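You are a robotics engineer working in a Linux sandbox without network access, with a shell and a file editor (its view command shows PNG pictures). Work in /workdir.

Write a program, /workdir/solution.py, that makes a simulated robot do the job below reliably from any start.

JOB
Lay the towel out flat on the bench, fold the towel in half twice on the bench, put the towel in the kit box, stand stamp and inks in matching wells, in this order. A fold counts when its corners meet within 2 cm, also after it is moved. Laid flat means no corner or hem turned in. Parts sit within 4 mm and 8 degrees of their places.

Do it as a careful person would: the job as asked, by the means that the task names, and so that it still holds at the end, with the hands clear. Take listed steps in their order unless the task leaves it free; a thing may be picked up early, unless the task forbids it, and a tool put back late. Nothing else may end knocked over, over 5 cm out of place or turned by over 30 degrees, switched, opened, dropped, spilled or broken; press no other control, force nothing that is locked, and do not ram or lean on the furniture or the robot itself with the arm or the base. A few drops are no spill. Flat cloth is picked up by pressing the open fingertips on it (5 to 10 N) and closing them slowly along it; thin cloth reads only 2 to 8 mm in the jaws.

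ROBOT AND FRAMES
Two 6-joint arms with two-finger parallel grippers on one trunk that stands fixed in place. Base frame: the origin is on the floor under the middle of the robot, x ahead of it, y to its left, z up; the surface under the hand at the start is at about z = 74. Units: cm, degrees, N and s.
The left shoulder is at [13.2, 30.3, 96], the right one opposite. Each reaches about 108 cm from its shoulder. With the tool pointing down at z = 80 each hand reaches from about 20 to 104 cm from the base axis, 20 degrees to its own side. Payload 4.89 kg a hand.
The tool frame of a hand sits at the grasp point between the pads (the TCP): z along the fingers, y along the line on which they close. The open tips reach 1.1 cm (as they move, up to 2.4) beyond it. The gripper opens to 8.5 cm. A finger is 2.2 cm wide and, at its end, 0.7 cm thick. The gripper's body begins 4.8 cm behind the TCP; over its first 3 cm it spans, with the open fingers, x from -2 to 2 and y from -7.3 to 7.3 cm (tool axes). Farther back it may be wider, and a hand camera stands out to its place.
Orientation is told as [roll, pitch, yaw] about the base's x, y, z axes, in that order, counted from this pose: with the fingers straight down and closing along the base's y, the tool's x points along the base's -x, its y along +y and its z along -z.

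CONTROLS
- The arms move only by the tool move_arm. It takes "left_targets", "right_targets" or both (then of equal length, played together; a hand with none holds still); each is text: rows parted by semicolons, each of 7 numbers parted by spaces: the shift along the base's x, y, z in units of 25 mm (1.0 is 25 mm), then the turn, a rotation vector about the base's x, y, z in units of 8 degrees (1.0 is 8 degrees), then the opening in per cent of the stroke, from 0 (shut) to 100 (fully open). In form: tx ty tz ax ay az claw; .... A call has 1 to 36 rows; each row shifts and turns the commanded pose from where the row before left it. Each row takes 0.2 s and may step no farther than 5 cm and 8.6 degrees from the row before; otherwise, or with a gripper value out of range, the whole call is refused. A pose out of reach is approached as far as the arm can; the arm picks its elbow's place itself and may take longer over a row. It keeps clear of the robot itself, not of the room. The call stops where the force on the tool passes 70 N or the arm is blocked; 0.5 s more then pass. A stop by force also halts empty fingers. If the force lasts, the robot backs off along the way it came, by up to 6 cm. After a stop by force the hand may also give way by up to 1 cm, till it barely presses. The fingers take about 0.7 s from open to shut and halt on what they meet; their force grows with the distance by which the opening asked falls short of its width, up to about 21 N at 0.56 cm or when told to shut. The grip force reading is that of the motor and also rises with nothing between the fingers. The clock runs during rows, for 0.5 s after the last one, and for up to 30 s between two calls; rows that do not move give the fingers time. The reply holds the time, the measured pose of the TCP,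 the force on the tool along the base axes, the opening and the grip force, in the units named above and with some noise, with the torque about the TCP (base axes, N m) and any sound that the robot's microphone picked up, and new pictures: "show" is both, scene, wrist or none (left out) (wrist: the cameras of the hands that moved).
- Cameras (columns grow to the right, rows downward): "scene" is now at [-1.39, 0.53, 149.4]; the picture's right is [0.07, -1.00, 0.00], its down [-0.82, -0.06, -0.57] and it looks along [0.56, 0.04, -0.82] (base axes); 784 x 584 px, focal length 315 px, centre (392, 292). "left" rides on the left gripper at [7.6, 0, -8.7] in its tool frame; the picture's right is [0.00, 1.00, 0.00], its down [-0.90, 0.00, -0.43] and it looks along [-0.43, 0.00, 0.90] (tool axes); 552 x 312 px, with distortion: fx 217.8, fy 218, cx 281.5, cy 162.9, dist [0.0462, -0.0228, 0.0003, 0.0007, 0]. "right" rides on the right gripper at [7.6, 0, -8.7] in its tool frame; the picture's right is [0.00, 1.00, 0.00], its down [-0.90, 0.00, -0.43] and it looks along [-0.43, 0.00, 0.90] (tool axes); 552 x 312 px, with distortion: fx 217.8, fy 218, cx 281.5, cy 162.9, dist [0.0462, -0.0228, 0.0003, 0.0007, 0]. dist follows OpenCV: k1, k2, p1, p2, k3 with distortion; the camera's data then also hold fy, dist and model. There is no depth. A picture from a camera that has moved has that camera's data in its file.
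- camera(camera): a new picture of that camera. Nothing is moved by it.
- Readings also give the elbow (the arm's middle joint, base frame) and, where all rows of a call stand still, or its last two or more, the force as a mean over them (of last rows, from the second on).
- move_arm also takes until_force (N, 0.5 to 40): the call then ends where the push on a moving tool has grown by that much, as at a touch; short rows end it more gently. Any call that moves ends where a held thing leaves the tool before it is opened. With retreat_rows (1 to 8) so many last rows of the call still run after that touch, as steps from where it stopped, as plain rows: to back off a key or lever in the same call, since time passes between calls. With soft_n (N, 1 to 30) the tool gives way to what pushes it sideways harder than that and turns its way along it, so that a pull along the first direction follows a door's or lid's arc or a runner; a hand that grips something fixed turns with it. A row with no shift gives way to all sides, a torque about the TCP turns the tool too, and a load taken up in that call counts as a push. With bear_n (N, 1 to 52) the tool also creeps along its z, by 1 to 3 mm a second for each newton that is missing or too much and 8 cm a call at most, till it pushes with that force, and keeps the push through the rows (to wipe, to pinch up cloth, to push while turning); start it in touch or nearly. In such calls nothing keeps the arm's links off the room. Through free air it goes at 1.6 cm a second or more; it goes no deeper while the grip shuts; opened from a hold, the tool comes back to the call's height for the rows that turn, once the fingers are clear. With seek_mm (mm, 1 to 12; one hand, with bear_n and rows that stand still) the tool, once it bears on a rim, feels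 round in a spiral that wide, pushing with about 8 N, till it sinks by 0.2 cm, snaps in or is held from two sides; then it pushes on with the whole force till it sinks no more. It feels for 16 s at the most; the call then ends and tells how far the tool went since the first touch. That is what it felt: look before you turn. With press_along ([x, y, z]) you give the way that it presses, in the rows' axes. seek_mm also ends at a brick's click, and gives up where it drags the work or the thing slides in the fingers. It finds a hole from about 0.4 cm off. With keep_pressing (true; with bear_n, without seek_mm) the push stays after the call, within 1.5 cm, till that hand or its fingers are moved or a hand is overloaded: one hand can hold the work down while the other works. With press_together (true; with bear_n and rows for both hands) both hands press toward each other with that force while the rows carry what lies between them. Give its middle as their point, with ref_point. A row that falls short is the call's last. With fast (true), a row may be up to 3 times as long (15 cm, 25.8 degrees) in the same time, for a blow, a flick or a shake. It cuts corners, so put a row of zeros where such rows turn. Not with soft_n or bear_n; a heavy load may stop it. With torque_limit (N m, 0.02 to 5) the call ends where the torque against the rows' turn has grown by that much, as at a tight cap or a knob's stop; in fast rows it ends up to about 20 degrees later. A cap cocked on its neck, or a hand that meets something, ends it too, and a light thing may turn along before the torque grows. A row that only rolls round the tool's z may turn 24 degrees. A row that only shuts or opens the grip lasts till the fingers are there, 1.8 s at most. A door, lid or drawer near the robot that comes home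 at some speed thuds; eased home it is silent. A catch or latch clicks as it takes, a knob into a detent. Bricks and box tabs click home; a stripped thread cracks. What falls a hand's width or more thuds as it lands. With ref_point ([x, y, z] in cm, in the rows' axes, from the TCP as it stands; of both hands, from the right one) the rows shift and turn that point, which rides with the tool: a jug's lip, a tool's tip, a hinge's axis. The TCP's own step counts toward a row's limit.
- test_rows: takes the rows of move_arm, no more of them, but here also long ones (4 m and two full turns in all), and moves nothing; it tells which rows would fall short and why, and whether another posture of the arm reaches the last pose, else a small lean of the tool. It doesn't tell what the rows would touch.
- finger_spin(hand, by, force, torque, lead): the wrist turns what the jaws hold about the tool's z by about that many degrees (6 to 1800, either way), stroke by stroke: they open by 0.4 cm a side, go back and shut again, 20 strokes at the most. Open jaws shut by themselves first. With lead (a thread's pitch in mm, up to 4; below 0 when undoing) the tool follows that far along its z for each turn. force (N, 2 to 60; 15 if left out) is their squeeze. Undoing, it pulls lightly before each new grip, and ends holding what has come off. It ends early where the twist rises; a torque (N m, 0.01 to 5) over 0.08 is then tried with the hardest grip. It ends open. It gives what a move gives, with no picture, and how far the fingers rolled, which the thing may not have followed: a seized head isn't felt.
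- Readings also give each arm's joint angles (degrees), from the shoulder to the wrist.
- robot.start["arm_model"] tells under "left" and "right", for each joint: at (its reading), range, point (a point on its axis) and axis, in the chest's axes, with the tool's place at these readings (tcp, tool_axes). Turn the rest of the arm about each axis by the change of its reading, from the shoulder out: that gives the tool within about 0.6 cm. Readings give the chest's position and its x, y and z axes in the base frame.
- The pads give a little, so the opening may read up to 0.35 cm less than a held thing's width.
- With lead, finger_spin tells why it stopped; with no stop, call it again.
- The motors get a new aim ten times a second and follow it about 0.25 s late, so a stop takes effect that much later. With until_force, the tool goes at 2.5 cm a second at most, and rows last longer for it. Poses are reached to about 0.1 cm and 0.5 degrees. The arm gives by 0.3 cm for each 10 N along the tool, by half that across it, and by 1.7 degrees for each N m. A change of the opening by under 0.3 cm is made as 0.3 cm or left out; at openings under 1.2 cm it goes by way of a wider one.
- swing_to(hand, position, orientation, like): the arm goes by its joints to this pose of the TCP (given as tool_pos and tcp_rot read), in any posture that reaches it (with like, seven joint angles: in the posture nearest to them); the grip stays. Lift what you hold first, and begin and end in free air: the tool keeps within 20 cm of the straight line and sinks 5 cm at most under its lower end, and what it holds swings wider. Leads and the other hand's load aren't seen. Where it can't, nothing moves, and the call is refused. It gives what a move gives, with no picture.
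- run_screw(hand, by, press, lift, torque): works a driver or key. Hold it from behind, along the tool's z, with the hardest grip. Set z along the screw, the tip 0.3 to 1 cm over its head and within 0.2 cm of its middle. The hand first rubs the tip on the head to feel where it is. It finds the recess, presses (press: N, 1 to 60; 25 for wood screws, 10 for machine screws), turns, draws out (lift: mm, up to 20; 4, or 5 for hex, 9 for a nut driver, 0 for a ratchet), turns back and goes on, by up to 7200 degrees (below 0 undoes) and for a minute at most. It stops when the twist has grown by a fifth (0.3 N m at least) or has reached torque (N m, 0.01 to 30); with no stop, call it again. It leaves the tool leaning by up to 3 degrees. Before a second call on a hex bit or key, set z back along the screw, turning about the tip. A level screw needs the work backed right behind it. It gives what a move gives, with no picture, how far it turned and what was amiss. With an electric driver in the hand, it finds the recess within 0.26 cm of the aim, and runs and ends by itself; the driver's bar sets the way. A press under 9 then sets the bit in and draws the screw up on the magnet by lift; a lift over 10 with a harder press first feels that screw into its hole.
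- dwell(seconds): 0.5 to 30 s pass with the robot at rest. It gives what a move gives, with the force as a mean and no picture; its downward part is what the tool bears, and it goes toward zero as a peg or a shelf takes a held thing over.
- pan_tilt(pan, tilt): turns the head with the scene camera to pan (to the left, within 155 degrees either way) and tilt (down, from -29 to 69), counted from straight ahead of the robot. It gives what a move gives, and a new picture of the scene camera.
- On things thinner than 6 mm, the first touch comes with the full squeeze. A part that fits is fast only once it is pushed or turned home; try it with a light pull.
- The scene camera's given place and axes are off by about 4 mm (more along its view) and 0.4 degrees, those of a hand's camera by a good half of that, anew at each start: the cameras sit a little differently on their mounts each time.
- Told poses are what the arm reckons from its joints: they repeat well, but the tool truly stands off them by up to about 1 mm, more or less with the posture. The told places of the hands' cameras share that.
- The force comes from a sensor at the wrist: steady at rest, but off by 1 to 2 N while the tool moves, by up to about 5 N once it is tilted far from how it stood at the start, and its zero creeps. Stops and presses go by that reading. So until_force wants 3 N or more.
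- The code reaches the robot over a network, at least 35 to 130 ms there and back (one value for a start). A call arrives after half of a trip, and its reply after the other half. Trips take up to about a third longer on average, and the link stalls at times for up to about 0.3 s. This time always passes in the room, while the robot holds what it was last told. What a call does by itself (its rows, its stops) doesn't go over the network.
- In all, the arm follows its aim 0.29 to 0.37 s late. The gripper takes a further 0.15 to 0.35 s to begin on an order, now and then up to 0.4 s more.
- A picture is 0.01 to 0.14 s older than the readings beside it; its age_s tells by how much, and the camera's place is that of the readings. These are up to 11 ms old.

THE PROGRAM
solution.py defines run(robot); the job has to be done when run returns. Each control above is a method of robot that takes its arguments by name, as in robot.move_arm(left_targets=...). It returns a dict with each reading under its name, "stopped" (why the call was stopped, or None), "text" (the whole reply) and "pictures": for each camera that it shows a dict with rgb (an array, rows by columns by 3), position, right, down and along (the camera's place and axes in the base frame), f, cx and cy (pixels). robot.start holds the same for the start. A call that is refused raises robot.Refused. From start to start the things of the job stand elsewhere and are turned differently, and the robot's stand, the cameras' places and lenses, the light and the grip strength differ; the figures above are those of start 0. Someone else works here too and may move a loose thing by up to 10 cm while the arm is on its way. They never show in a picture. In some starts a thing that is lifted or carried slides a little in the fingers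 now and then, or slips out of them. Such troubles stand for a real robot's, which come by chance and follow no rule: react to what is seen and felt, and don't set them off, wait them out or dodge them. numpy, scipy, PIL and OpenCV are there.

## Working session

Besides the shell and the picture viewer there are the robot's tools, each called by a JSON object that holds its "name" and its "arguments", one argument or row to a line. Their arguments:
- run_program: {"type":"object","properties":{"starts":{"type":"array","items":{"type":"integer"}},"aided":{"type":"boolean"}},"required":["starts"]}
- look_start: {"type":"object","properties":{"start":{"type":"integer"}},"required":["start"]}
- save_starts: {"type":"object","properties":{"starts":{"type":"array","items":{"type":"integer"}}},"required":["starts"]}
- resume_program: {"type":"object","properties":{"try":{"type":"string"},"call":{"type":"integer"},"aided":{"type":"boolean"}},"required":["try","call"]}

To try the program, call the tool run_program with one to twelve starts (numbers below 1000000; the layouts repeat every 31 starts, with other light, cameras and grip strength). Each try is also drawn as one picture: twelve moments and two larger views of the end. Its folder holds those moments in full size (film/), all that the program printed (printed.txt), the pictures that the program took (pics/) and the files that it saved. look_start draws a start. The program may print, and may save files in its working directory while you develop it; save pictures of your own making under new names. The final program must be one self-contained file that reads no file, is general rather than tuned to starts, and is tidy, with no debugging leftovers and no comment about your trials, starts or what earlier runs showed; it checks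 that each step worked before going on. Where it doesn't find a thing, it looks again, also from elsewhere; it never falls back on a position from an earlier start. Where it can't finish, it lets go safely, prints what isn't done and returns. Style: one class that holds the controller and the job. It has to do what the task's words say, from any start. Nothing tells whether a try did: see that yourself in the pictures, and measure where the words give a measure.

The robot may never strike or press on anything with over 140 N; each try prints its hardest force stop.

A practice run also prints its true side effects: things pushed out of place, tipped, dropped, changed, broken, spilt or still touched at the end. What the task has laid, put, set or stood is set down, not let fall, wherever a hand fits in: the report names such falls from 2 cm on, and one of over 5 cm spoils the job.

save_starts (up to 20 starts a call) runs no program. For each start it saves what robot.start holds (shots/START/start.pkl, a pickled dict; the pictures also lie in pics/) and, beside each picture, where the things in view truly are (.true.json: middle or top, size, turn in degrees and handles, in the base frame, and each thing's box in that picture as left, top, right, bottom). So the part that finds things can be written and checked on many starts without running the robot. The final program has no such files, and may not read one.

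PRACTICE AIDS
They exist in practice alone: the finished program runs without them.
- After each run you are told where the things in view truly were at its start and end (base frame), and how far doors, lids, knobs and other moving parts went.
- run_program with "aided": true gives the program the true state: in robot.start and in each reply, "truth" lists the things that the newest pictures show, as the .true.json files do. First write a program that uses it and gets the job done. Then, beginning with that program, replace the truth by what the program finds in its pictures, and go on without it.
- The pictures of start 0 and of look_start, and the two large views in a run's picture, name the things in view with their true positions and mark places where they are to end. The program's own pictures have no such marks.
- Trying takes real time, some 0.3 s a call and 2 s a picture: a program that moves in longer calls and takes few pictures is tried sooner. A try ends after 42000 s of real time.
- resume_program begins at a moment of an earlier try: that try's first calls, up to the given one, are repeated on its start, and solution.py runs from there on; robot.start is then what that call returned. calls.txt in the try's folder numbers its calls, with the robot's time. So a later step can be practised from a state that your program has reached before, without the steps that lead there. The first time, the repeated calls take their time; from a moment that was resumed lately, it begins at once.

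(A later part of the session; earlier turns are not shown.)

```bash
cd /workdir && cat dev/r.py dev/v.sh dev/save.py dev/harness.py dev/ed.py dev/hc.py
```

```text
VARS=[]
@resumed
def run(j):
    j.limit=5000; T0=time.time()
    way,sh={'072_start12:129':(-75,10),'072_start9:131':(-61,6)}[j.key]; way=j.toward(way); A=np.array([[*way,0],[*j.leftward(way),0],[0,0,1]])
    P={h:j.shifted(j.pose(h),sh*way) for h in HANDS}; at=lambda L:{h:[j.raised(j.shifted(P[h],a*way),u) for a,u in L] for h in HANDS}
    def K():
        m=(j.pose('left')+j.pose('right'))[:2]/2; k=(np.array(j.truth['towel']['own_corners'])-[*m,74.1])@A.T
        return str(r1(k)).replace(' ','')
    j.picture('scene')
    for name,L,counts in VARS:
        j.move(at(L[:1]),step=2,ease=4); j.call('dwell',seconds=.5); a=K()
        j.play(at(L[1:]),counts or [1]*(len(L)-1),fast=True); b=K()
        j.move(at([(max(L[-1][0]+5,16),-14)]),step=1.6,ease=3); print(name,a,'\n  ',b,K())
        j.move(at([(0,-3),(0,0)]),step=2.5,ease=3)
    print(time.strftime('%T',time.gmtime(T0)),time.strftime('%T',time.gmtime()))
#!/bin/bash
cd /workdir; echo "$1" > dev/v.py; dev/build.sh dev/harness.py dev/gaps.py dev/saved.py dev/r.py dev/v.py; date +%T
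# usage: save.py run:call ...  -> dev/saved.py
import sys,pickle,glob,zlib,base64,numpy as np
sys.path.insert(0,'dev'); from t5 import recs
out={}
for a in sys.argv[1:]:
    run,n=a.split(':'); n=int(n)
    st=[r for r in recs('runs/'+run) if r[0]==n][0][2]
    fs=sorted(glob.glob(f'runs/{run}/ctx*.pkl')); f=([f for f in fs if int(f[-7:-4])<=n] or fs[:1])[-1]
    c=pickle.load(open(f,'rb')); b=c['bench']; b.grid=None; b.inside=np.float16(np.round(b.inside*8)/8); b.clear=np.float16(np.round(b.clear*8)/8)
    out[a]=(st,c)
open('dev/saved.py','w').write('SAVED=%r\n'%base64.b64encode(zlib.compress(pickle.dumps(out),9)))

import builtins, pickle, time, sys, traceback
np.set_printoptions(precision=1, suppress=True, linewidth=200)
def log(*a):
    with open('log.txt','a') as f: builtins.print(*a,file=f)
def r1(v): return np.round(np.asarray(v,float),1).tolist()
class Dev(KitJob):
    def __init__(self, robot):
        super().__init__(robot); self.n=0; self.truth={}; self.t0=time.time(); self.note(robot.start,'start')
    def note(self,r,control):
        for t in r.get('truth') or []: self.truth[t['name']+('_top' if 'top' in t else '')]=t
        with open('states.pkl','ab') as f: pickle.dump((self.n,control,{k:v for k,v in self.state.items() if k not in('pictures','truth')},dict(self.truth),dict(self.mount_error)),f)
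    limit=1000
    def call(self, control, **kw):
        if self.state['time']-self.robot.start['time']>self.limit: raise TimeoutError('late')
        names=[f.name for f in traceback.extract_stack()[:-1] if f.name not in('call','send','move','go','run','<module>','<dictcomp>','<listcomp>','picture','wrapper') and hasattr(self,f.name)]
        try: r=super().call(control,**kw)
        except self.robot.Refused as e:
            log('REFUSED',control,'/'.join(names),str(e)[:200]); raise
        self.n+=1; self.note(r,control); s=self.state
        hands=[h for h in HANDS if h+'_targets' in kw]
        log(f"{self.n} t{s['time']:.0f} r{time.time()-self.t0:.0f}",'/'.join(names[-3:]),kw.get('camera',''),*[f"{h[0]}{r1(self.pose(h))} F{r1(s[h+'_force'])} w{s[h+'_grip_width']}".replace(', ',',') for h in hands],(r.get('stopped') or '')[:90] if hands else '')
        if 'seek_mm' in kw: log('   ',[l for l in r['text'].split('\n') if 'touch' in l or 'felt' in l or 'drag' in l])
        if getattr(self,'watch',None) and hands: t=self.truth[self.watch]; log('      ',t['centre'],t['yaw'],t['tilt'],self.truth['kit box']['centre'],self.truth['kit box']['yaw'],np.round(self.pose('right'),2).tolist(),s['right_torque'])
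        return r
    def tw(self,tag=''):
        t=self.truth.get('towel')
        if t: log('   TOWEL',tag,str(t['own_corners']).replace(', ',','),t['lies_open'],t['top_z'])
    def keep(self,name,obj):
        pickle.dump(obj,open(name+'.pkl','wb'))
def guarded(f):
    def run(robot):
        j=Dev(robot)
        try: f(j)
        except Exception: log(traceback.format_exc()); print('EXC',traceback.format_exc().split(chr(10))[-2][-90:])
    return run
def traced(name):
    f=getattr(KitJob,name)
    def wrapper(self,*a,**k):
        self.keep('ctx%03d'%self.n,{x:v for x,v in vars(self).items() if x in('bench','box','parts','site','towel_near','mount_error','done','laid','wood_seen')}) if name in('find_towel',) else None
        n0=self.n
        try: r=f(self,*a,**k)
        except RuntimeError as e: log('>>',name,'FAILED at',self.n,str(e)[:90]); raise
        if name in('find_towel','scan'):
            b=self.box_round(r); t=self.truth.get('towel',{})
            if b and t and r.area>1400:
                K=np.array(t['own_corners']); W=self.unit(np.roll(b.corners,-1,0)-b.corners); o=[]
                for i,c in enumerate(b.corners):
                    k=K[np.linalg.norm(K[:,:2]-c,axis=1).argmin()]; o.append(r1([(k[:2]-c)@W[i],-(k[:2]-c)@W[i-1],k[2]-74.1,b.missing[i]]))
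                log('>> CORN',name,self.n,str(o).replace(' ',''))
            log('>> SEEN',self.n,'area',round(r.area/16.27),'true',t.get('lies_open'),*([b.sides,b.missing,round(b.stray,1)] if b else []),'Z',*([np.array(t['own_corners'])[:,2]-74.1,np.linalg.norm(np.diff(np.array(t['own_corners']+t['own_corners'][:1])[:,:2],axis=0),axis=1)] if t else []))
            self.draw(r,f'v{self.n:03d}')
        elif name=='pinch':
            K=np.array(self.truth['towel']['own_corners']) if 'towel' in self.truth else np.zeros((1,3)); out=[]
            for h,g in a[0].items():
                d=K-self.pose(h)[:3]; i=np.linalg.norm(d,axis=1).argmin()
                out+=[h[0],'w',self.width(h),'c%d'%i,np.array([d[i,:2]@g.out,d[i,:2]@self.leftward(g.out),d[i,2]]),'lean',round(np.hypot(*g.pose[4:6])),'sl',round(getattr(g,'slant',0)),'sw',round(self.wrap(self.heading(g.out)-self.heading(getattr(g,'tip',g).out)))]
            log('>> pinch',self.n,*out)
        elif name in('release','put_down'): self.tw()
        if name=='iron_at': log('>> SCOOP',n0,self.n,*[f"{h[0]} {r1(f.flaw.point)} {round(self.heading(f.out))} {f.flaw.size:.1f}".replace(', ',',') for h,f in a[0].items()],'passes',None)
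        if name=='spread': log('>> spread',self.n,'side',a[0]['left'].tip.hem.side,'way',a[0]['left'].tip.hem.way)
        if name=='tauten': log('>> span',round(r,1))
        if name in('trail','put_down','slide'): log('>>',name,'done',self.n)
        return r
    setattr(Dev,name,wrapper)
for name in('find_towel','pinch','release','spread','draw_out','trail','put_down','slide','iron_at','scan','tauten'): traced(name)
def _sil(self,pictures,*a):
    self.last=pictures; return KitJob.silhouette(self,pictures,*a)
def _draw(self,shape,name):
    g=self.grid_around(shape.centre,36,0.2,74.25); W=0; I=0
    for p in self.last:
        rgb,v=self.sample(p,g.points); ray=g.points-p.position; w=(v*(ray[...,2]**2/(ray**2).sum(2))**16)[...,None]; W=W+w; I=I+w*rgb
    im=np.clip(I/(W+1e-30),0,255).astype(np.uint8)[::-1,::-1,::-1].copy()
    px=lambda p:tuple(int(round(v)) for v in (len(im)-1-(np.asarray(p)[:2]-g.origin)/g.cell)[::-1])
    for p,c in zip(shape.outline[::4],shape.cut[::4]): cv2.circle(im,px(p),0,(0,0,255) if c else (0,255,0))
    for t in self.tips_of(shape):
        if t.angle<140: cv2.putText(im,str(round(t.angle)),px(t.point+3*t.out+[-1,2]),0,.35,(0,0,160))
    for i,c in enumerate(self.truth.get('towel',{}).get('own_corners',[])): cv2.circle(im,px(c),3,(255,0,255))
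    cv2.putText(im,name,(3,12),0,.45,(0,0,0)); cv2.imwrite(name+'.png',im)
Dev.silhouette=_sil; Dev.draw=_draw
def resumed(f):
    """for resume_program: finds the earlier try by its start state and restores the job's memory"""
    def run(robot):
        import zlib,base64
        saved=pickle.loads(zlib.decompress(base64.b64decode(SAVED)))
        key=min(saved,key=lambda k:abs(saved[k][0]['time']-robot.start['time'])*0.05+np.linalg.norm(np.subtract(saved[k][0]['left_tool_pos'],robot.start['left_tool_pos']))+np.linalg.norm(np.subtract(saved[k][0]['right_tool_pos'],robot.start['right_tool_pos'])))
        st,ctx=saved[key]
        robot.start.setdefault('arm_model',st['arm_model'])
        for k,v in st.items(): robot.start.setdefault(k,v)
        j=Dev(robot); vars(j).update(ctx); j.key=key; log('>> resumed',key)
        j.bench.grid=j.grid(ROOM,0.5,BENCH_Z); j.bench.inside=np.minimum(np.float32(j.bench.inside),j.bench.grid.points[...,0]-20); j.bench.clear=np.float32(j.bench.clear)
        for h in HANDS:
            if j.width(h)<1: j.opening[h]=0.0
        try: f(j)
        except Exception: log(traceback.format_exc()); print('EXC',traceback.format_exc().split(chr(10))[-2][-90:])
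    return run
def gaps(j,tag):
    if 'towel' not in j.truth: return
    K=np.array(j.truth['towel']['own_corners']); d=lambda a,b:round(float(np.linalg.norm(K[a]-K[b])),1)
    A=np.array([[*j.site.ahead,0],[*j.site.left,0],[0,0,1]]); low=K[:,2].argmin()
    log('>> GAP',tag,j.n,'03/12',d(0,3),d(1,2),*(['01/23',d(0,1),d(2,3),'02/13',d(0,2),d(1,3),str(r1((K-[*K[low,:2],74.1])@A.T)).replace(' ','')] if d(0,1)<25 else [r1(A@(K[0]-K[3])),r1(A@(K[1]-K[2]))]),'top',round(j.truth['towel']['top_z']-74,1))
def sub(f,a,b):
    f='/workdir/src/'+f if '/' not in f else f
    s=open(f).read(); assert s.count(a)==1,(f,a,s.count(a)); open(f,'w').write(s.replace(a,b))
def method(f,name,new):
    import re
    f='/workdir/src/'+f; s=open(f).read()
    m=re.search(r'(    @staticmethod\n)?    def '+name+r'\(.*?\n(?=\n    (def |@|# ---)|\n*\Z)',s,re.S); assert m,name
    rest=s[m.end():]
    open(f,'w').write(s[:m.start()]+(new.strip('\n')+'\n'+rest if new else rest[1:]))
# crops of hand-camera pictures taken near the bench: hc.py COLS RUN...
import sys,glob,json,cv2,numpy as np
sys.path.insert(0,'dev')
from off import sheet
T=[]
for run in sys.argv[2:]:
    for f in sorted(glob.glob(f'runs/{run}/pics/*.png')):
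        if 'scene' in f: continue
        c=json.load(open(f[:-3]+'json'))
        if c['position'][2]<94:
            im=cv2.imread(f)[80:312,140:420]; T.append(cv2.putText(im.copy(),run[:3]+'/'+run[9:]+'/'+f.split('/')[-1][:5],(3,12),0,.45,(0,0,255)))
sheet(T,int(sys.argv[1]))
```

```bash
cd /workdir && cp dev/r.py tmp/r_landing.py && cat > dev/r.py <<'E'
VARS=[]
@resumed
def run(j):
    j.limit=5000; T0=time.time()
    way,sh={'072_start12:129':(-75,10),'072_start9:131':(-61,6)}[j.key]; way=j.toward(way); A=np.array([[*way,0],[*j.leftward(way),0],[0,0,1]])
    P={h:j.shifted(j.pose(h),sh*way) for h in HANDS}; H=P['left'][2]-74
    def tl(p,t): return j.pose_of(p[:3],j.turn_of(j.at(p,0,0,-t*way))*j.turn_of(p))
    at=lambda L:{h:[tl(j.shifted(P[h],a*way,74+z),t) for a,z,t in L] for h in HANDS}
    def K(tag):
        m=(j.pose('left')+j.pose('right'))[:2]/2; k=((np.array(j.truth['towel']['own_corners'])-[*m,74.1])@A.T)[[3,0,1,2]]
        F=lambda v:' '.join('%.1f'%x for x in v); D=k[:,None]-k[None]
        print(tag,j.n,'x',F(k[:,0]),'y',F(k[:,1]),'z',F(k[:,2]),'gap %.1f/%.1f'%(np.linalg.norm(D[...,:2],axis=2).max(),np.linalg.norm(D,axis=2).max()),'top %.1f'%(j.truth['towel']['top_z']-74),j.width('left'),j.width('right'))
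    j.picture('scene')
    for h0,tilt,op in VARS:
        j.move(at([(-14,H,0)]),step=2,ease=4); K('hang')
        j.move(at([(3,H-5,0),(13,H-13,0),(22,2.5,0),(24,h0,0)]),step=1.6,ease=3); K(' laid')
        if tilt: j.move(at([(24,h0+.2,tilt),(24,h0,0)]),step=1.6,ease=2)
        j.set_jaws(HANDS,1.6); j.move(at([(24,4.5,0)]),step=1.5); j.call('dwell',seconds=1.); K(' free %s'%((h0,tilt,op),)); j.picture('left')
        j.move(at([(24,h0,0)]),step=1.,opening=op); j.picture('left'); j.set_jaws(HANDS,0.); K(' shut')
        j.move(at([(20,8,0),(6,H,0)]),step=2,ease=4)
    j.call('dwell',seconds=1.); K('hang')
    print(time.strftime('%T',time.gmtime(T0)),time.strftime('%T',time.gmtime()))
E
python3 dev/save.py 072_start12:129 072_start9:131 && dev/v.sh "VARS=[(1.0,-35,3.2),(1.0,-35,3.2),(1.0,0,3.8)]"
```

```text
11:43:30
```

{"name": "resume_program", "arguments": {
  "try": "072_start9",
  "call": 131,
  "aided": true
}}

```text
start 9: the program ran to its end; ended at 371 s after 34 calls; force stops 0; side effects: towel is still touched; picture: runs/076_start9/film.png
truly, at the start (base frame, cm): towel middle [85.5, 32.2, 76.3], its own corners [[83.5, 45.6, 74.1], [91.1, 31.8, 74.1], [71.7, 26.9, 74.1], [89.0, 45.1, 74.7]], 20% lying open; bench top [92.3, -29.5, 74.0], turned -90.0 degrees; kit box top [68.8, -21.2, 74.5], turned -90.0 degrees; dot stamp middle [72.2, -46.4, 77.6], turned -174.0 degrees; red ink pot middle [78.7, -45.6, 76.9], turned -84.0 degrees; yellow ink pot middle [65.6, -47.1, 76.9], turned -84.0 degrees; green ink pot middle [59.1, -47.8, 76.9], turned -84.0 degrees; blue ink pot middle [85.3, -44.9, 76.9], turned -84.0 degrees; kit box middle [68.8, -24.5, 75.8], turned -90.0 degrees; ink tray middle [72.2, -46.4, 74.5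], turned -84.0 degrees
truly, at the end (base frame, cm): towel middle [65.7, 19.0, 86.3], its own corners [[65.1, 24.9, 74.7], [58.0, 14.4, 75.7], [70.9, 24.2, 75.7], [74.9, 24.5, 75.4]], 10% lying open; bench top [92.3, -29.5, 74.0], turned -90.0 degrees; kit box top [68.8, -21.2, 74.5], turned -90.0 degrees
hang 2 x -0.5 -1.4 -1.2 -3.0 y 7.4 8.3 7.8 8.2 z 2.4 1.9 1.6 2.2 gap 2.6/2.7 top 25.6 0.47 0.39
 laid 3 x -19.1 -21.9 -22.4 -22.3 y 8.2 8.0 7.8 8.1 z 0.9 0.5 0.3 1.8 gap 3.3/3.4 top 2.9 0.47 0.39
 free (1.0, -35, 3.2) 7 x -18.8 -21.5 -22.0 -21.8 y 8.3 8.0 7.9 8.0 z 0.9 0.5 0.3 1.8 gap 3.2/3.3 top 1.9 1.56 1.56
 shut 11 x -19.2 -21.7 -22.2 -22.1 y 8.3 8.1 7.9 7.9 z 0.9 0.5 0.3 1.8 gap 3.1/3.1 top 1.9 0.21 0.31
hang 13 x 3.4 6.6 6.0 -0.9 y 5.9 4.0 2.0 7.6 z 1.0 0.0 0.3 0.7 gap 8.9/8.9 top 24.5 0.16 0.31
 laid 14 x -20.9 -23.2 -20.9 -22.4 y 5.4 2.2 -0.9 7.5 z 0.3 1.3 0.3 0.5 gap 8.5/8.5 top 3.1 0.21 0.31
 free (1.0, -35, 3.2) 18 x -20.2 -22.6 -21.0 -21.8 y 5.5 2.2 -0.8 7.8 z 0.4 1.4 0.3 0.7 gap 8.6/8.6 top 3.0 1.56 1.61
 shut 22 x -20.4 -22.6 -21.7 -21.2 y 5.4 2.2 -1.1 7.2 z 0.6 1.3 0.3 1.3 gap 8.2/8.3 top 3.1 0.21 0.29
hang 24 x 1.5 4.3 4.3 -1.4 y 5.7 0.1 -7.7 3.8 z 1.0 0.4 0.7 0.4 gap 13.6/13.6 top 24.2 0.21 0.23
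 laid 25 x -20.8 -24.4 -22.9 -22.4 y 6.5 -1.1 -10.3 5.1 z 1.0 1.5 0.0 0.7 gap 16.9/16.9 top 3.0 0.21 0.29
 free (1.0, 0, 3.8) 28 x -20.9 -24.3 -22.9 -22.4 y 6.5 -1.0 -10.2 5.2 z 1.0 1.5 0.0 0.8 gap 16.8/16.9 top 3.0 1.61 1.56
 shut 32 x -20.6 -24.2 -22.3 -21.3 y 6.4 -1.2 -10.9 4.1 z 1.0 1.5 0.0 1.0 gap 17.4/17.5 top 2.8 0.21 0.39
hang 34 x -1.2 -6.3 -0.5 -2.9 y 6.6 -1.8 -13.1 2.9 z 1.3 0.6 1.6 1.6 gap 19.7/19.7 top 24.7 0.21 0.36
11:43:49 11:51:21
```

```bash
cd /workdir && rm -f tmp/a.png; python3 dev/hc.py 3 076_start9; sed -n 1,14p runs/076_start9/log.txt | cut -c1-200
```

```text
>> resumed 072_start9:131
1 t294 r1  scene 
2 t297 r17   l[65.8,41.1,97.8,29.2,-12.3,-7.0] F[0.0,-1.3,0.5] w0.47 r[54.2,34.5,97.8,29.3,12.0,6.5] F[0.3,-0.1,0.0] w0.39 
3 t304 r66   l[84.3,7.8,75.0,29.6,-12.2,-7.1] F[-0.4,-0.5,0.5] w0.47 r[72.7,1.2,75.0,28.8,12.1,6.6] F[-1.0,-0.1,0.5] w0.39 
4 t307 r95   l[84.3,7.8,75.0,28.9,-12.5,-6.9] F[-0.7,-0.4,0.8] w0.44 r[72.6,1.2,75.0,29.1,12.3,6.4] F[0.3,0.2,0.8] w0.36 
5 t308 r104 set_jaws  l[84.3,7.8,75.0,28.9,-12.5,-6.9] F[-0.5,-0.3,-0.1] w1.56 r[72.7,1.2,75.1,29.1,12.3,6.4] F[0.1,0.2,0.2] w1.56 
6 t310 r111   l[84.3,7.8,78.5,29.4,-12.5,-7.0] F[-0.5,-0.5,-0.1] w1.56 r[72.7,1.3,78.5,28.5,12.0,6.3] F[-0.1,-0.4,0.0] w1.56 
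7 t311 r112   
8 t311 r112  left 
9 t313 r118   l[84.3,7.9,75.0,29.4,-11.9,-7.0] F[-0.3,-0.9,-0.7] w3.25 r[72.6,1.2,75.0,29.0,11.8,6.3] F[0.1,0.1,0.5] w3.17 
10 t313 r119  left 
11 t315 r130 set_jaws  l[84.3,7.9,75.1,29.3,-11.8,-7.1] F[0.0,-0.2,3.0] w0.21 r[72.6,1.2,75.1,29.0,11.9,6.4] F[0.3,-0.1,0.9] w0.31 
12 t319 r173   l[75.6,23.6,97.7,29.0,-12.3,-6.5] F[-0.4,-0.2,0.0] w0.16 r[64.0,17.0,97.7,29.0,12.4,6.7] F[0.2,-0.6,-0.6] w0.31 
13 t323 r202   l[65.8,41.0,97.9,29.4,-12.1,-7.3] F[0.3,-0.7,0.7] w0.16 r[54.2,34.6,97.9,28.9,12.0,6.5] F[-0.2,-0.4,0.1] w0.31 
```

View /workdir/tmp/a.png

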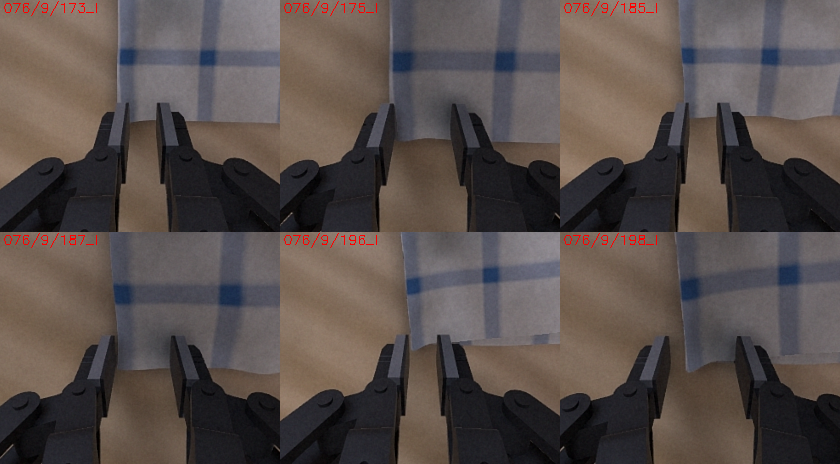

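```bash
cd /workdir && cat > tmp/e1.py <<'E'
import sys,glob,re,json,numpy as np
for r in sys.argv[1:]:
  for f in sorted(glob.glob(f'runs/{r}_start*/log.txt'),key=lambda s:int(re.findall(r'start(\d+)',s)[0])):
    D={}
    for l in open(f):
        m=re.match(r'>> K (f1\S+) (\d+) (\[\[.*?\]\])',l)
        if not m: continue
        D[m[1]]=np.array(json.loads(m[3]))
        if m[1]=='f1.laid' and 'f1.hang' in D and 'f1.pin' in D:
            top=D['f1.pin'][:,0]<0; s=f.split('/')[1].replace('_start',':').ljust(7)+m[2].ljust(4)
            for i in np.where(~top)[0]:
                d=D['f1.laid'][i]-D['f1.laid'][3-i]; s+=' | c%d z%.1f hang %4.1f %3.1f -> dx %4.1f dy %4.1f ztop %.1f'%(i,D['f1.pin'][i,2],*D['f1.hang'][i,[0,2]],d[0],abs(D['f1.laid'][i,1])-abs(D['f1.laid'][3-i,1]),D['f1.laid'][3-i,2])
            print(s); D={}
E
python3 tmp/e1.py 06? 070 071 072; grep -l '>> K' runs/0[5-7]*/log.txt | cut -c6-8 | sort | uniq -c | tr '\n' ' '
```

```text
072:2  252  | c0 z0.9 hang  1.6 1.1 -> dx  0.4 dy  0.7 ztop 0.2 | c1 z2.3 hang  1.9 2.6 -> dx  3.1 dy -3.2 ztop 0.5
072:3  254  | c0 z0.0 hang  1.2 1.0 -> dx -0.4 dy  1.6 ztop 0.2 | c1 z1.1 hang  1.9 2.3 -> dx  0.1 dy -0.3 ztop 0.4
072:7  253  | c0 z0.0 hang  0.5 0.9 -> dx  0.1 dy  1.1 ztop 0.9 | c1 z0.6 hang  0.8 1.4 -> dx  0.3 dy -0.7 ztop 0.6
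072:9  114  | c0 z1.0 hang  2.1 1.3 -> dx  0.3 dy -0.1 ztop 0.0 | c1 z1.0 hang  1.3 1.4 -> dx  0.1 dy  0.0 ztop 1.1
072:12 112  | c0 z0.8 hang -0.2 1.3 -> dx  0.6 dy  0.4 ztop 0.9 | c1 z0.5 hang  0.4 1.1 -> dx  0.5 dy -0.8 ztop 0.1
072:16 135  | c2 z0.9 hang  2.1 1.2 -> dx  0.3 dy  0.1 ztop 0.6 | c3 z0.9 hang  0.6 1.0 -> dx  0.1 dy  0.8 ztop 0.2
072:22 220  | c0 z0.0 hang  0.0 0.9 -> dx -1.2 dy  1.9 ztop 0.2 | c1 z1.7 hang  2.1 1.7 -> dx  1.7 dy -1.7 ztop 0.9
072:25 102  | c0 z0.0 hang  0.0 1.3 -> dx  0.4 dy  0.4 ztop 0.4 | c1 z0.0 hang  0.3 1.1 -> dx  0.1 dy -0.3 ztop 0.1
072:26 99   | c0 z0.0 hang  1.0 1.1 -> dx  0.7 dy  0.8 ztop 0.0 | c1 z0.9 hang  1.1 1.9 -> dx  1.8 dy -2.4 ztop 0.0
      1 050       1 052       1 053       1 054       1 055       1 056       1 057       1 058       1 059       1 060       1 061       1 062       1 063       1 064       1 065       1 066       1 067       1 068       1 069       1 070       1 071       9 072      11 075 
```

```bash
cd /workdir && cat > tmp/chain.py <<'E'
import numpy as np, itertools
D=2.15
def sim(n,profiles,curls=(15,30,45,60,75,90),clears=(0.6,1.4,2.4),damps=(0.5,3.),w0s=(9.,16.),dt=1e-3):
    cases=list(itertools.product(range(len(profiles)),curls,clears,damps,w0s)); C=np.array(cases); N=len(C)
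    T=max(len(p) for p in profiles)*0.2+0.7; t=np.arange(0,T,dt)
    aim=np.array([[np.interp(t,np.arange(len(p))*0.2,np.array(p)[:,k]) for k in (0,1)] for p in profiles]).transpose(2,0,1)
    idx=C[:,0].astype(int); rest=np.zeros((N,n-1)); rest[:,-1]=np.radians(C[:,1])
    X=np.zeros((N,n+1,2)); X[:,:,1]=(n-np.arange(n+1))*D+C[:,2:3]; V=0*X; h0=X[:,0].copy(); H=np.zeros((N,2)); Hv=0*H
    w=np.ones(n+1); w[0]=0; k=1236.; pre=int(.8/dt)
    for s in range(-pre,len(t)):
        a=aim[max(s,0)][idx]; w0=C[:,4:5]; Hv+=dt*(w0**2*(a-H)-2*w0*Hv); H+=dt*Hv
        E=np.diff(X,axis=1); ang=np.arctan2(E[...,0],-E[...,1]); th=(np.diff(ang,axis=1)+np.pi)%(2*np.pi)-np.pi
        if s==-pre: last=th.copy()
        th=last+(th-last+np.pi)%(2*np.pi)-np.pi; last=th
        if s>0: rest=np.clip(rest,th-1.1,th+1.1)
        M=np.pad(k*(th-rest),((0,0),(1,1))); M[:,0]=k*ang[:,0]; tq=M[:,1:]-M[:,:-1]
        f=tq[...,None]*np.stack([-E[...,1],E[...,0]],-1)/D**2; A=0*X; A[:,1:]+=f; A[:,:-1]-=f; A[...,1]-=981
        V+=dt*(A-(C[:,3,None,None] if s>0 else 12)*V); P=X+dt*V; P[:,0]=h0+H
        pen=np.maximum(-P[...,1],0); P[...,1]+=pen; P[...,0]-=np.clip(P[...,0]-X[...,0],-.47*pen,.47*pen)
        for it in range(6):
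            for o in (0,1):
                i=np.arange(o,n,2); e=P[:,i+1]-P[:,i]; L=np.linalg.norm(e,axis=2,keepdims=True); c=e*(1-D/L)/(w[i]+w[i+1])[:,None]
                P[:,i]+=w[i][:,None]*c; P[:,i+1]-=w[i+1][:,None]*c
        V=(P-X)/dt; X=P
    ok=(X[:,-1,0]<X[:,-2,0]-.5)&(X[:,-2,0]<X[:,-3,0]-.5); slack=n*D-np.linalg.norm(X[:,0]-X[:,-1],axis=1)
    return ok.reshape(len(profiles),len(curls),-1).mean(2),np.median(slack.reshape(len(profiles),len(curls),-1)[:,0],1)
def rows(pts,step):
    pts=np.array(pts,float); c=np.r_[0,np.cumsum(np.linalg.norm(np.diff(pts,axis=0),axis=1))]; s=np.linspace(0,c[-1],int(np.ceil(c[-1]/step))+1)
    return np.c_[np.interp(s,c,pts[:,0]),np.interp(s,c,pts[:,1])].tolist()
if __name__=='__main__':
  for n in (7,10):
    P={'old':rows([(0,0),(2,-3),(11.5,-5.2),(20,-11)],1.6),'17/5':rows([(0,0),(17,-5),(27,-12)],1.6),'24/4.5':rows([(0,0),(24,-4.5),(32,-11)],1.8),
    'swing':[(0,0),(-5,0),(-10,0),(-5,-4),(2,-11),(9,-13),(12,-13),(16,-14)],
    'fast10':[(0,0),(10,-1.5),(20,-5),(27,-11),(30,-12)],'fast7':[(0,0),(7,-1),(14,-5),(21,-10),(26,-12)],
    'late':[(0,0),(-5,0),(-10,0),(-3,0),(5,-4),(12,-10),(17,-12)],'late2':[(0,0),(-5,0),(-10,0),(-2,-1),(7,-7),(14,-11),(18,-12)]}
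    ok,sl=sim(n,list(P.values()))
    for k,o,s in zip(P,ok,sl): print(n,k.ljust(7),np.round(o,2),round(s,1))
E
time python3 tmp/chain.py
```

```text
7 old     [1.   1.   1.   0.92 0.67 0.67] 1.9
7 17/5    [1. 1. 1. 1. 1. 1.] 1.4
7 24/4.5  [1. 1. 1. 1. 1. 1.] 1.6
7 swing   [0.83 0.83 0.92 0.92 0.92 0.92] 1.2
7 fast10  [1.   1.   1.   1.   1.   0.83] 1.8
7 fast7   [1.   1.   1.   1.   1.   0.83] 1.9
7 late    [1.   1.   0.92 0.92 0.92 0.83] 1.8
7 late2   [1. 1. 1. 1. 1. 1.] 1.8
10 old     [0.92 0.67 0.67 0.67 0.67 0.58] 3.5
10 17/5    [1. 1. 1. 1. 1. 1.] 3.2
10 24/4.5  [1. 1. 1. 1. 1. 1.] 3.3
10 swing   [0.58 0.58 0.58 0.58 0.67 0.67] 4.3
10 fast10  [1. 1. 1. 1. 1. 1.] 4.0
10 fast7   [1.   1.   1.   1.   1.   0.92] 3.9
10 late    [1. 1. 1. 1. 1. 1.] 4.1
10 late2   [1. 1. 1. 1. 1. 1.] 3.8
real	0m23.507s
user	0m23.545s
sys	0m0.032s
```

```bash
cd /workdir && sed -i 's/rest\[:,-1\]=np.radians(C\[:,1\])/rest[:,-1]=np.radians(C[:,1]); rest[:,-2]=.3*rest[:,-1]/' tmp/chain.py && cat > tmp/ch2.py <<'E'
import sys; sys.path.insert(0,'tmp')
from chain import *
n=int(sys.argv[1]); B=[(0,0),(-5,0),(-10,0)]; e=n*D-4
P={'17/5':rows([(0,0),(17,-5)],1.6),'24/4.5':rows([(0,0),(24,-4.5)],1.8),'24/7':rows([(0,0),(24,-7)],1.8),'14/4':rows([(0,0),(14,-4)],1.6),'20/5f':rows([(0,0),(20,-5)],4.5),'20/6ff':rows([(0,0),(20,-6)],7),
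 'swing':B+[(-5,-4),(2,-11)],'late':B+[(-3,0),(5,-4),(12,-9)],'late2':B+[(-2,-1),(7,-7),(14,-10)],'late3':B+[(-2,0),(7,-7),(14,-10)],'late4':B+[(-2,-2),(7,-9)],'late5':B+[(1,0),(11,-9)],'late6':B+[(1,-2),(11,-9)],
 'jerk':[(0,0),(10,0),(20,-8)],'jerk2':[(0,0),(12,-1),(23,-9)],'one':[(0,0),(-8,0),(1,-1),(11,-8)],'one2':[(0,0),(-6,0),(2,0),(10,-7)]}
for k,p in P.items(): x,z=p[-1]; P[k]=list(p)+rows([(x,z),(x+1.2*(e+z)+2,-e)],2.)[1:]
ok,sl=sim(n,list(P.values()),curls=(40,60,80,95,110,125))
for k,o,s in zip(P,ok,sl): print(n,k.ljust(7),np.round(o,2),round(o.mean(),2),'run',round(P[k][-1][0]-min(p[0] for p in P[k])))
E
(python3 tmp/ch2.py 7 > tmp/c7.txt & python3 tmp/ch2.py 10 > tmp/c10.txt; wait); paste tmp/c7.txt tmp/c10.txt
```

```text
7 17/5    [1. 1. 1. 1. 0. 0.] 0.67 run 26	10 17/5    [1.   1.   1.   0.67 0.   0.  ] 0.61 run 34
7 24/4.5  [1. 1. 1. 1. 0. 0.] 0.67 run 34	10 24/4.5  [1. 1. 1. 1. 0. 0.] 0.67 run 42
7 24/7    [1.   1.   1.   0.83 0.   0.  ] 0.64 run 31	10 24/7    [1.   1.   1.   0.67 0.   0.  ] 0.61 run 39
7 14/4    [1. 1. 1. 1. 0. 0.] 0.67 run 24	10 14/4    [1.   1.   0.83 0.5  0.   0.  ] 0.56 run 32
7 20/5f   [1.   1.   1.   0.58 0.08 0.08] 0.63 run 29	10 20/5f   [1.   1.   0.83 0.25 0.   0.  ] 0.51 run 37
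7 20/6ff  [1.   1.   0.83 0.58 0.5  0.5 ] 0.74 run 28	10 20/6ff  [1.   1.   0.92 0.83 0.5  0.5 ] 0.79 run 36
7 swing   [0.92 0.92 0.92 0.92 0.83 0.83] 0.89 run 14	10 swing   [0.58 0.58 0.58 0.58 0.5  0.5 ] 0.56 run 22
7 late    [1.   0.83 0.83 0.5  0.33 0.33] 0.64 run 26	10 late    [1.   1.   1.   0.92 0.83 0.83] 0.93 run 34
7 late2   [1.   1.   1.   1.   0.92 0.92] 0.97 run 27	10 late2   [1. 1. 1. 1. 1. 1.] 1.0 run 35
7 late3   [1.   1.   1.   1.   0.83 0.83] 0.94 run 27	10 late3   [1. 1. 1. 1. 1. 1.] 1.0 run 35
7 late4   [1. 1. 1. 1. 1. 1.] 1.0 run 21	10 late4   [1. 1. 1. 1. 1. 1.] 1.0 run 29
7 late5   [1. 1. 1. 1. 1. 1.] 1.0 run 25	10 late5   [1. 1. 1. 1. 1. 1.] 1.0 run 33
7 late6   [1. 1. 1. 1. 1. 1.] 1.0 run 25	10 late6   [1. 1. 1. 1. 1. 1.] 1.0 run 33
7 jerk    [1.   1.   1.   0.92 0.58 0.58] 0.85 run 26	10 jerk    [1.   1.   1.   1.   0.92 0.92] 0.97 run 33
7 jerk2   [1.   1.   1.   1.   0.83 0.83] 0.94 run 27	10 jerk2   [1. 1. 1. 1. 1. 1.] 1.0 run 35
7 one     [1. 1. 1. 1. 1. 1.] 1.0 run 25	10 one     [1. 1. 1. 1. 1. 1.] 1.0 run 32
7 one2    [1. 1. 1. 1. 1. 1.] 1.0 run 23	10 one2    [1. 1. 1. 1. 1. 1.] 1.0 run 31
```

```bash
cd /workdir && cat > dev/r.py <<'E'
VARS=[]
@resumed
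def run(j):
    j.limit=5000; T0=time.time()
    way,sh={'072_start12:129':(-75,10),'072_start9:131':(-61,6)}[j.key]; hd=way; way=j.toward(way); A=np.array([[*way,0],[*j.leftward(way),0],[0,0,1]])
    P={h:j.shifted(j.pose(h),sh*way) for h in HANDS}; H=P['left'][2]-74; M=(P['left']+P['right'])[:2]/2
    def tl(p,t): return j.pose_of(p[:3],j.turn_of(j.at(p,0,0,-t*way))*j.turn_of(p))
    at=lambda L,hs=HANDS:{h:[tl(j.shifted(P[h],a*way,74+z),t) for a,z,t in L] for h in hs}
    def K(tag):
        m=(j.pose('left')+j.pose('right'))[:2]/2; k=((np.array(j.truth['towel']['own_corners'])-[*m,74.1])@A.T)[[3,0,1,2]]
        F=lambda v:' '.join('%.1f'%x for x in v); D=k[:,None]-k[None]
        print(tag,j.n,'x',F(k[:,0]),'y',F(k[:,1]),'z',F(k[:,2]),'gap %.1f/%.1f'%(np.linalg.norm(D[...,:2],axis=2).max(),np.linalg.norm(D,axis=2).max()),'top %.1f'%(j.truth['towel']['top_z']-74),j.width('left'),j.width('right'))
    j.picture('scene'); bite=1.8
    for nip,h0,up,both in VARS:
        h=H+1.8-bite
        j.move(at([(-1,h,0)]),step=2,ease=4); j.call('dwell',seconds=.5); K('hang'); bite=j.truth['towel']['top_z']-74-h
        j.play(at([(-8,h,0),(1,h-1,0),(10,h-8,0)]),[1,1,1],fast=True)
        j.move(at([(24,1.5,20)]),step=1.6,ease=3); K(' laid')
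        j.set_jaws(HANDS,1.8); j.move(at([(25.5,5.5,20)]),step=2.); e=24+bite-nip
        j.move(at([(e,4,0)]),opening=4.6); j.move(at([(e,h0,0)]),step=1.5); j.picture('left'); j.set_jaws(HANDS,0.)
        j.move(at([(e-up,h0+up,0)]),step=1); K(' nip %s'%((nip,h0,up,both),)); j.picture('left')
        for hs in [HANDS] if both else [['right'],['left']]:
            j.set_jaws(hs,1.8); j.move(at([(e-up,h0+.1,0)],hs),step=1); 'left' in hs and j.picture('left'); j.set_jaws(hs,0.)
        j.move(at([(20,8,0)]),step=1.5); K(' deep'); bite=j.truth['towel']['top_z']-74-8
        j.move(at([(10,H+1.8-bite,0)]),step=2,ease=4)
    j.call('dwell',seconds=1.); K('hang')
    print(time.strftime('%T',time.gmtime(T0)),time.strftime('%T',time.gmtime()))
E
dev/v.sh "VARS=[(1.5,.7,1.6,False),(1.5,.7,1.6,True),(1.5,.7,2.4,False)]"
```

```text
11:55:06
```

{"name": "resume_program", "arguments": {
  "try": "072_start9",
  "call": 131,
  "aided": true
}}

```text
start 9: the program ran to its end; ended at 393 s after 62 calls; force stops 0; side effects: towel is still touched; picture: runs/077_start9/film.png
truly, at the start (base frame, cm): towel middle [85.5, 32.2, 76.3], its own corners [[83.5, 45.6, 74.1], [91.1, 31.8, 74.1], [71.7, 26.9, 74.1], [89.0, 45.1, 74.7]], 20% lying open; bench top [92.3, -29.5, 74.0], turned -90.0 degrees; kit box top [68.8, -21.2, 74.5], turned -90.0 degrees; dot stamp middle [72.2, -46.4, 77.6], turned -174.0 degrees; red ink pot middle [78.7, -45.6, 76.9], turned -84.0 degrees; yellow ink pot middle [65.6, -47.1, 76.9], turned -84.0 degrees; green ink pot middle [59.1, -47.8, 76.9], turned -84.0 degrees; blue ink pot middle [85.3, -44.9, 76.9], turned -84.0 degrees; kit box middle [68.8, -24.5, 75.8], turned -90.0 degrees; ink tray middle [72.2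, -46.4, 74.5], turned -84.0 degrees
truly, at the end (base frame, cm): towel middle [73.7, 19.2, 85.8], its own corners [[81.6, 24.6, 74.5], [81.9, 22.5, 80.3], [83.1, 22.8, 83.2], [80.6, 23.2, 74.1]], 10% lying open; bench top [92.3, -29.5, 74.0], turned -90.0 degrees; kit box top [68.8, -21.2, 74.5], turned -90.0 degrees
hang 3 x -0.5 -1.4 -1.3 -3.2 y 7.5 8.3 7.9 8.3 z 2.4 2.0 1.7 2.3 gap 2.8/2.8 top 25.6 0.47 0.39
 laid 5 x -17.2 -19.0 -19.6 -19.3 y 9.8 9.0 8.9 9.6 z 0.7 0.2 0.0 1.6 gap 2.5/2.6 top 3.4 0.47 0.39
 nip (1.5, 0.7, 1.6, False) 12 x -16.1 -17.8 -18.1 -16.3 y 9.7 8.8 8.1 9.1 z 0.7 0.9 0.8 1.7 gap 2.5/2.5 top 5.6 0.47 0.31
 deep 21 x -13.9 -15.8 -15.9 -14.1 y 9.7 8.9 8.2 9.1 z 0.7 0.7 0.7 1.8 gap 2.5/2.5 top 11.4 0.47 0.31
hang 24 x -0.3 -0.8 -0.7 -2.6 y 5.7 6.2 7.4 8.8 z 0.8 0.7 2.9 4.6 gap 3.8/5.4 top 25.6 0.47 0.31
 laid 26 x -17.5 -18.4 -16.8 -15.5 y 8.5 8.3 8.9 10.0 z 0.2 1.2 0.3 1.5 gap 3.4/3.4 top 4.7 0.47 0.31
 nip (1.5, 0.7, 1.6, True) 33 x -18.0 -18.9 -17.3 -15.6 y 8.4 8.2 8.8 10.4 z 0.2 1.2 0.3 1.2 gap 3.9/3.9 top 3.7 0.44 0.21
 deep 39 x -13.8 -14.7 -13.2 -11.6 y 8.4 8.2 8.8 10.3 z 0.2 1.2 0.3 1.2 gap 3.8/3.8 top 9.2 0.36 0.0
hang 42 x 6.3 5.4 2.7 0.2 y 10.7 11.0 9.9 12.3 z 0.7 0.4 5.3 8.3 gap 6.3/9.9 top 25.6 0.36 0.0
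 laid 44 x -23.1 -23.8 -17.6 -14.8 y 11.3 12.5 12.9 12.7 z 0.0 0.7 0.0 1.2 gap 9.0/9.0 top 3.9 0.36 0.0
 nip (1.5, 0.7, 2.4, False) 51 x -20.1 -20.9 -14.7 -11.5 y 11.3 12.6 12.9 13.7 z 0.0 0.6 0.0 1.3 gap 9.5/9.5 top 5.1 0.39 0.0
 deep 60 x -18.9 -19.7 -13.5 -10.1 y 11.4 12.6 12.9 14.1 z 0.0 0.7 0.0 0.7 gap 9.7/9.7 top 9.8 0.39 0.0
hang 62 x -1.3 -2.1 -0.1 0.2 y 10.8 12.4 11.6 12.8 z 0.0 0.4 6.2 9.1 gap 2.5/9.4 top 25.6 0.39 0.0
11:55:19 12:06:51
```

```bash
cd /workdir && rm -f tmp/a.png; python3 dev/hc.py 3 077_start9
```

```text
(no output)
```

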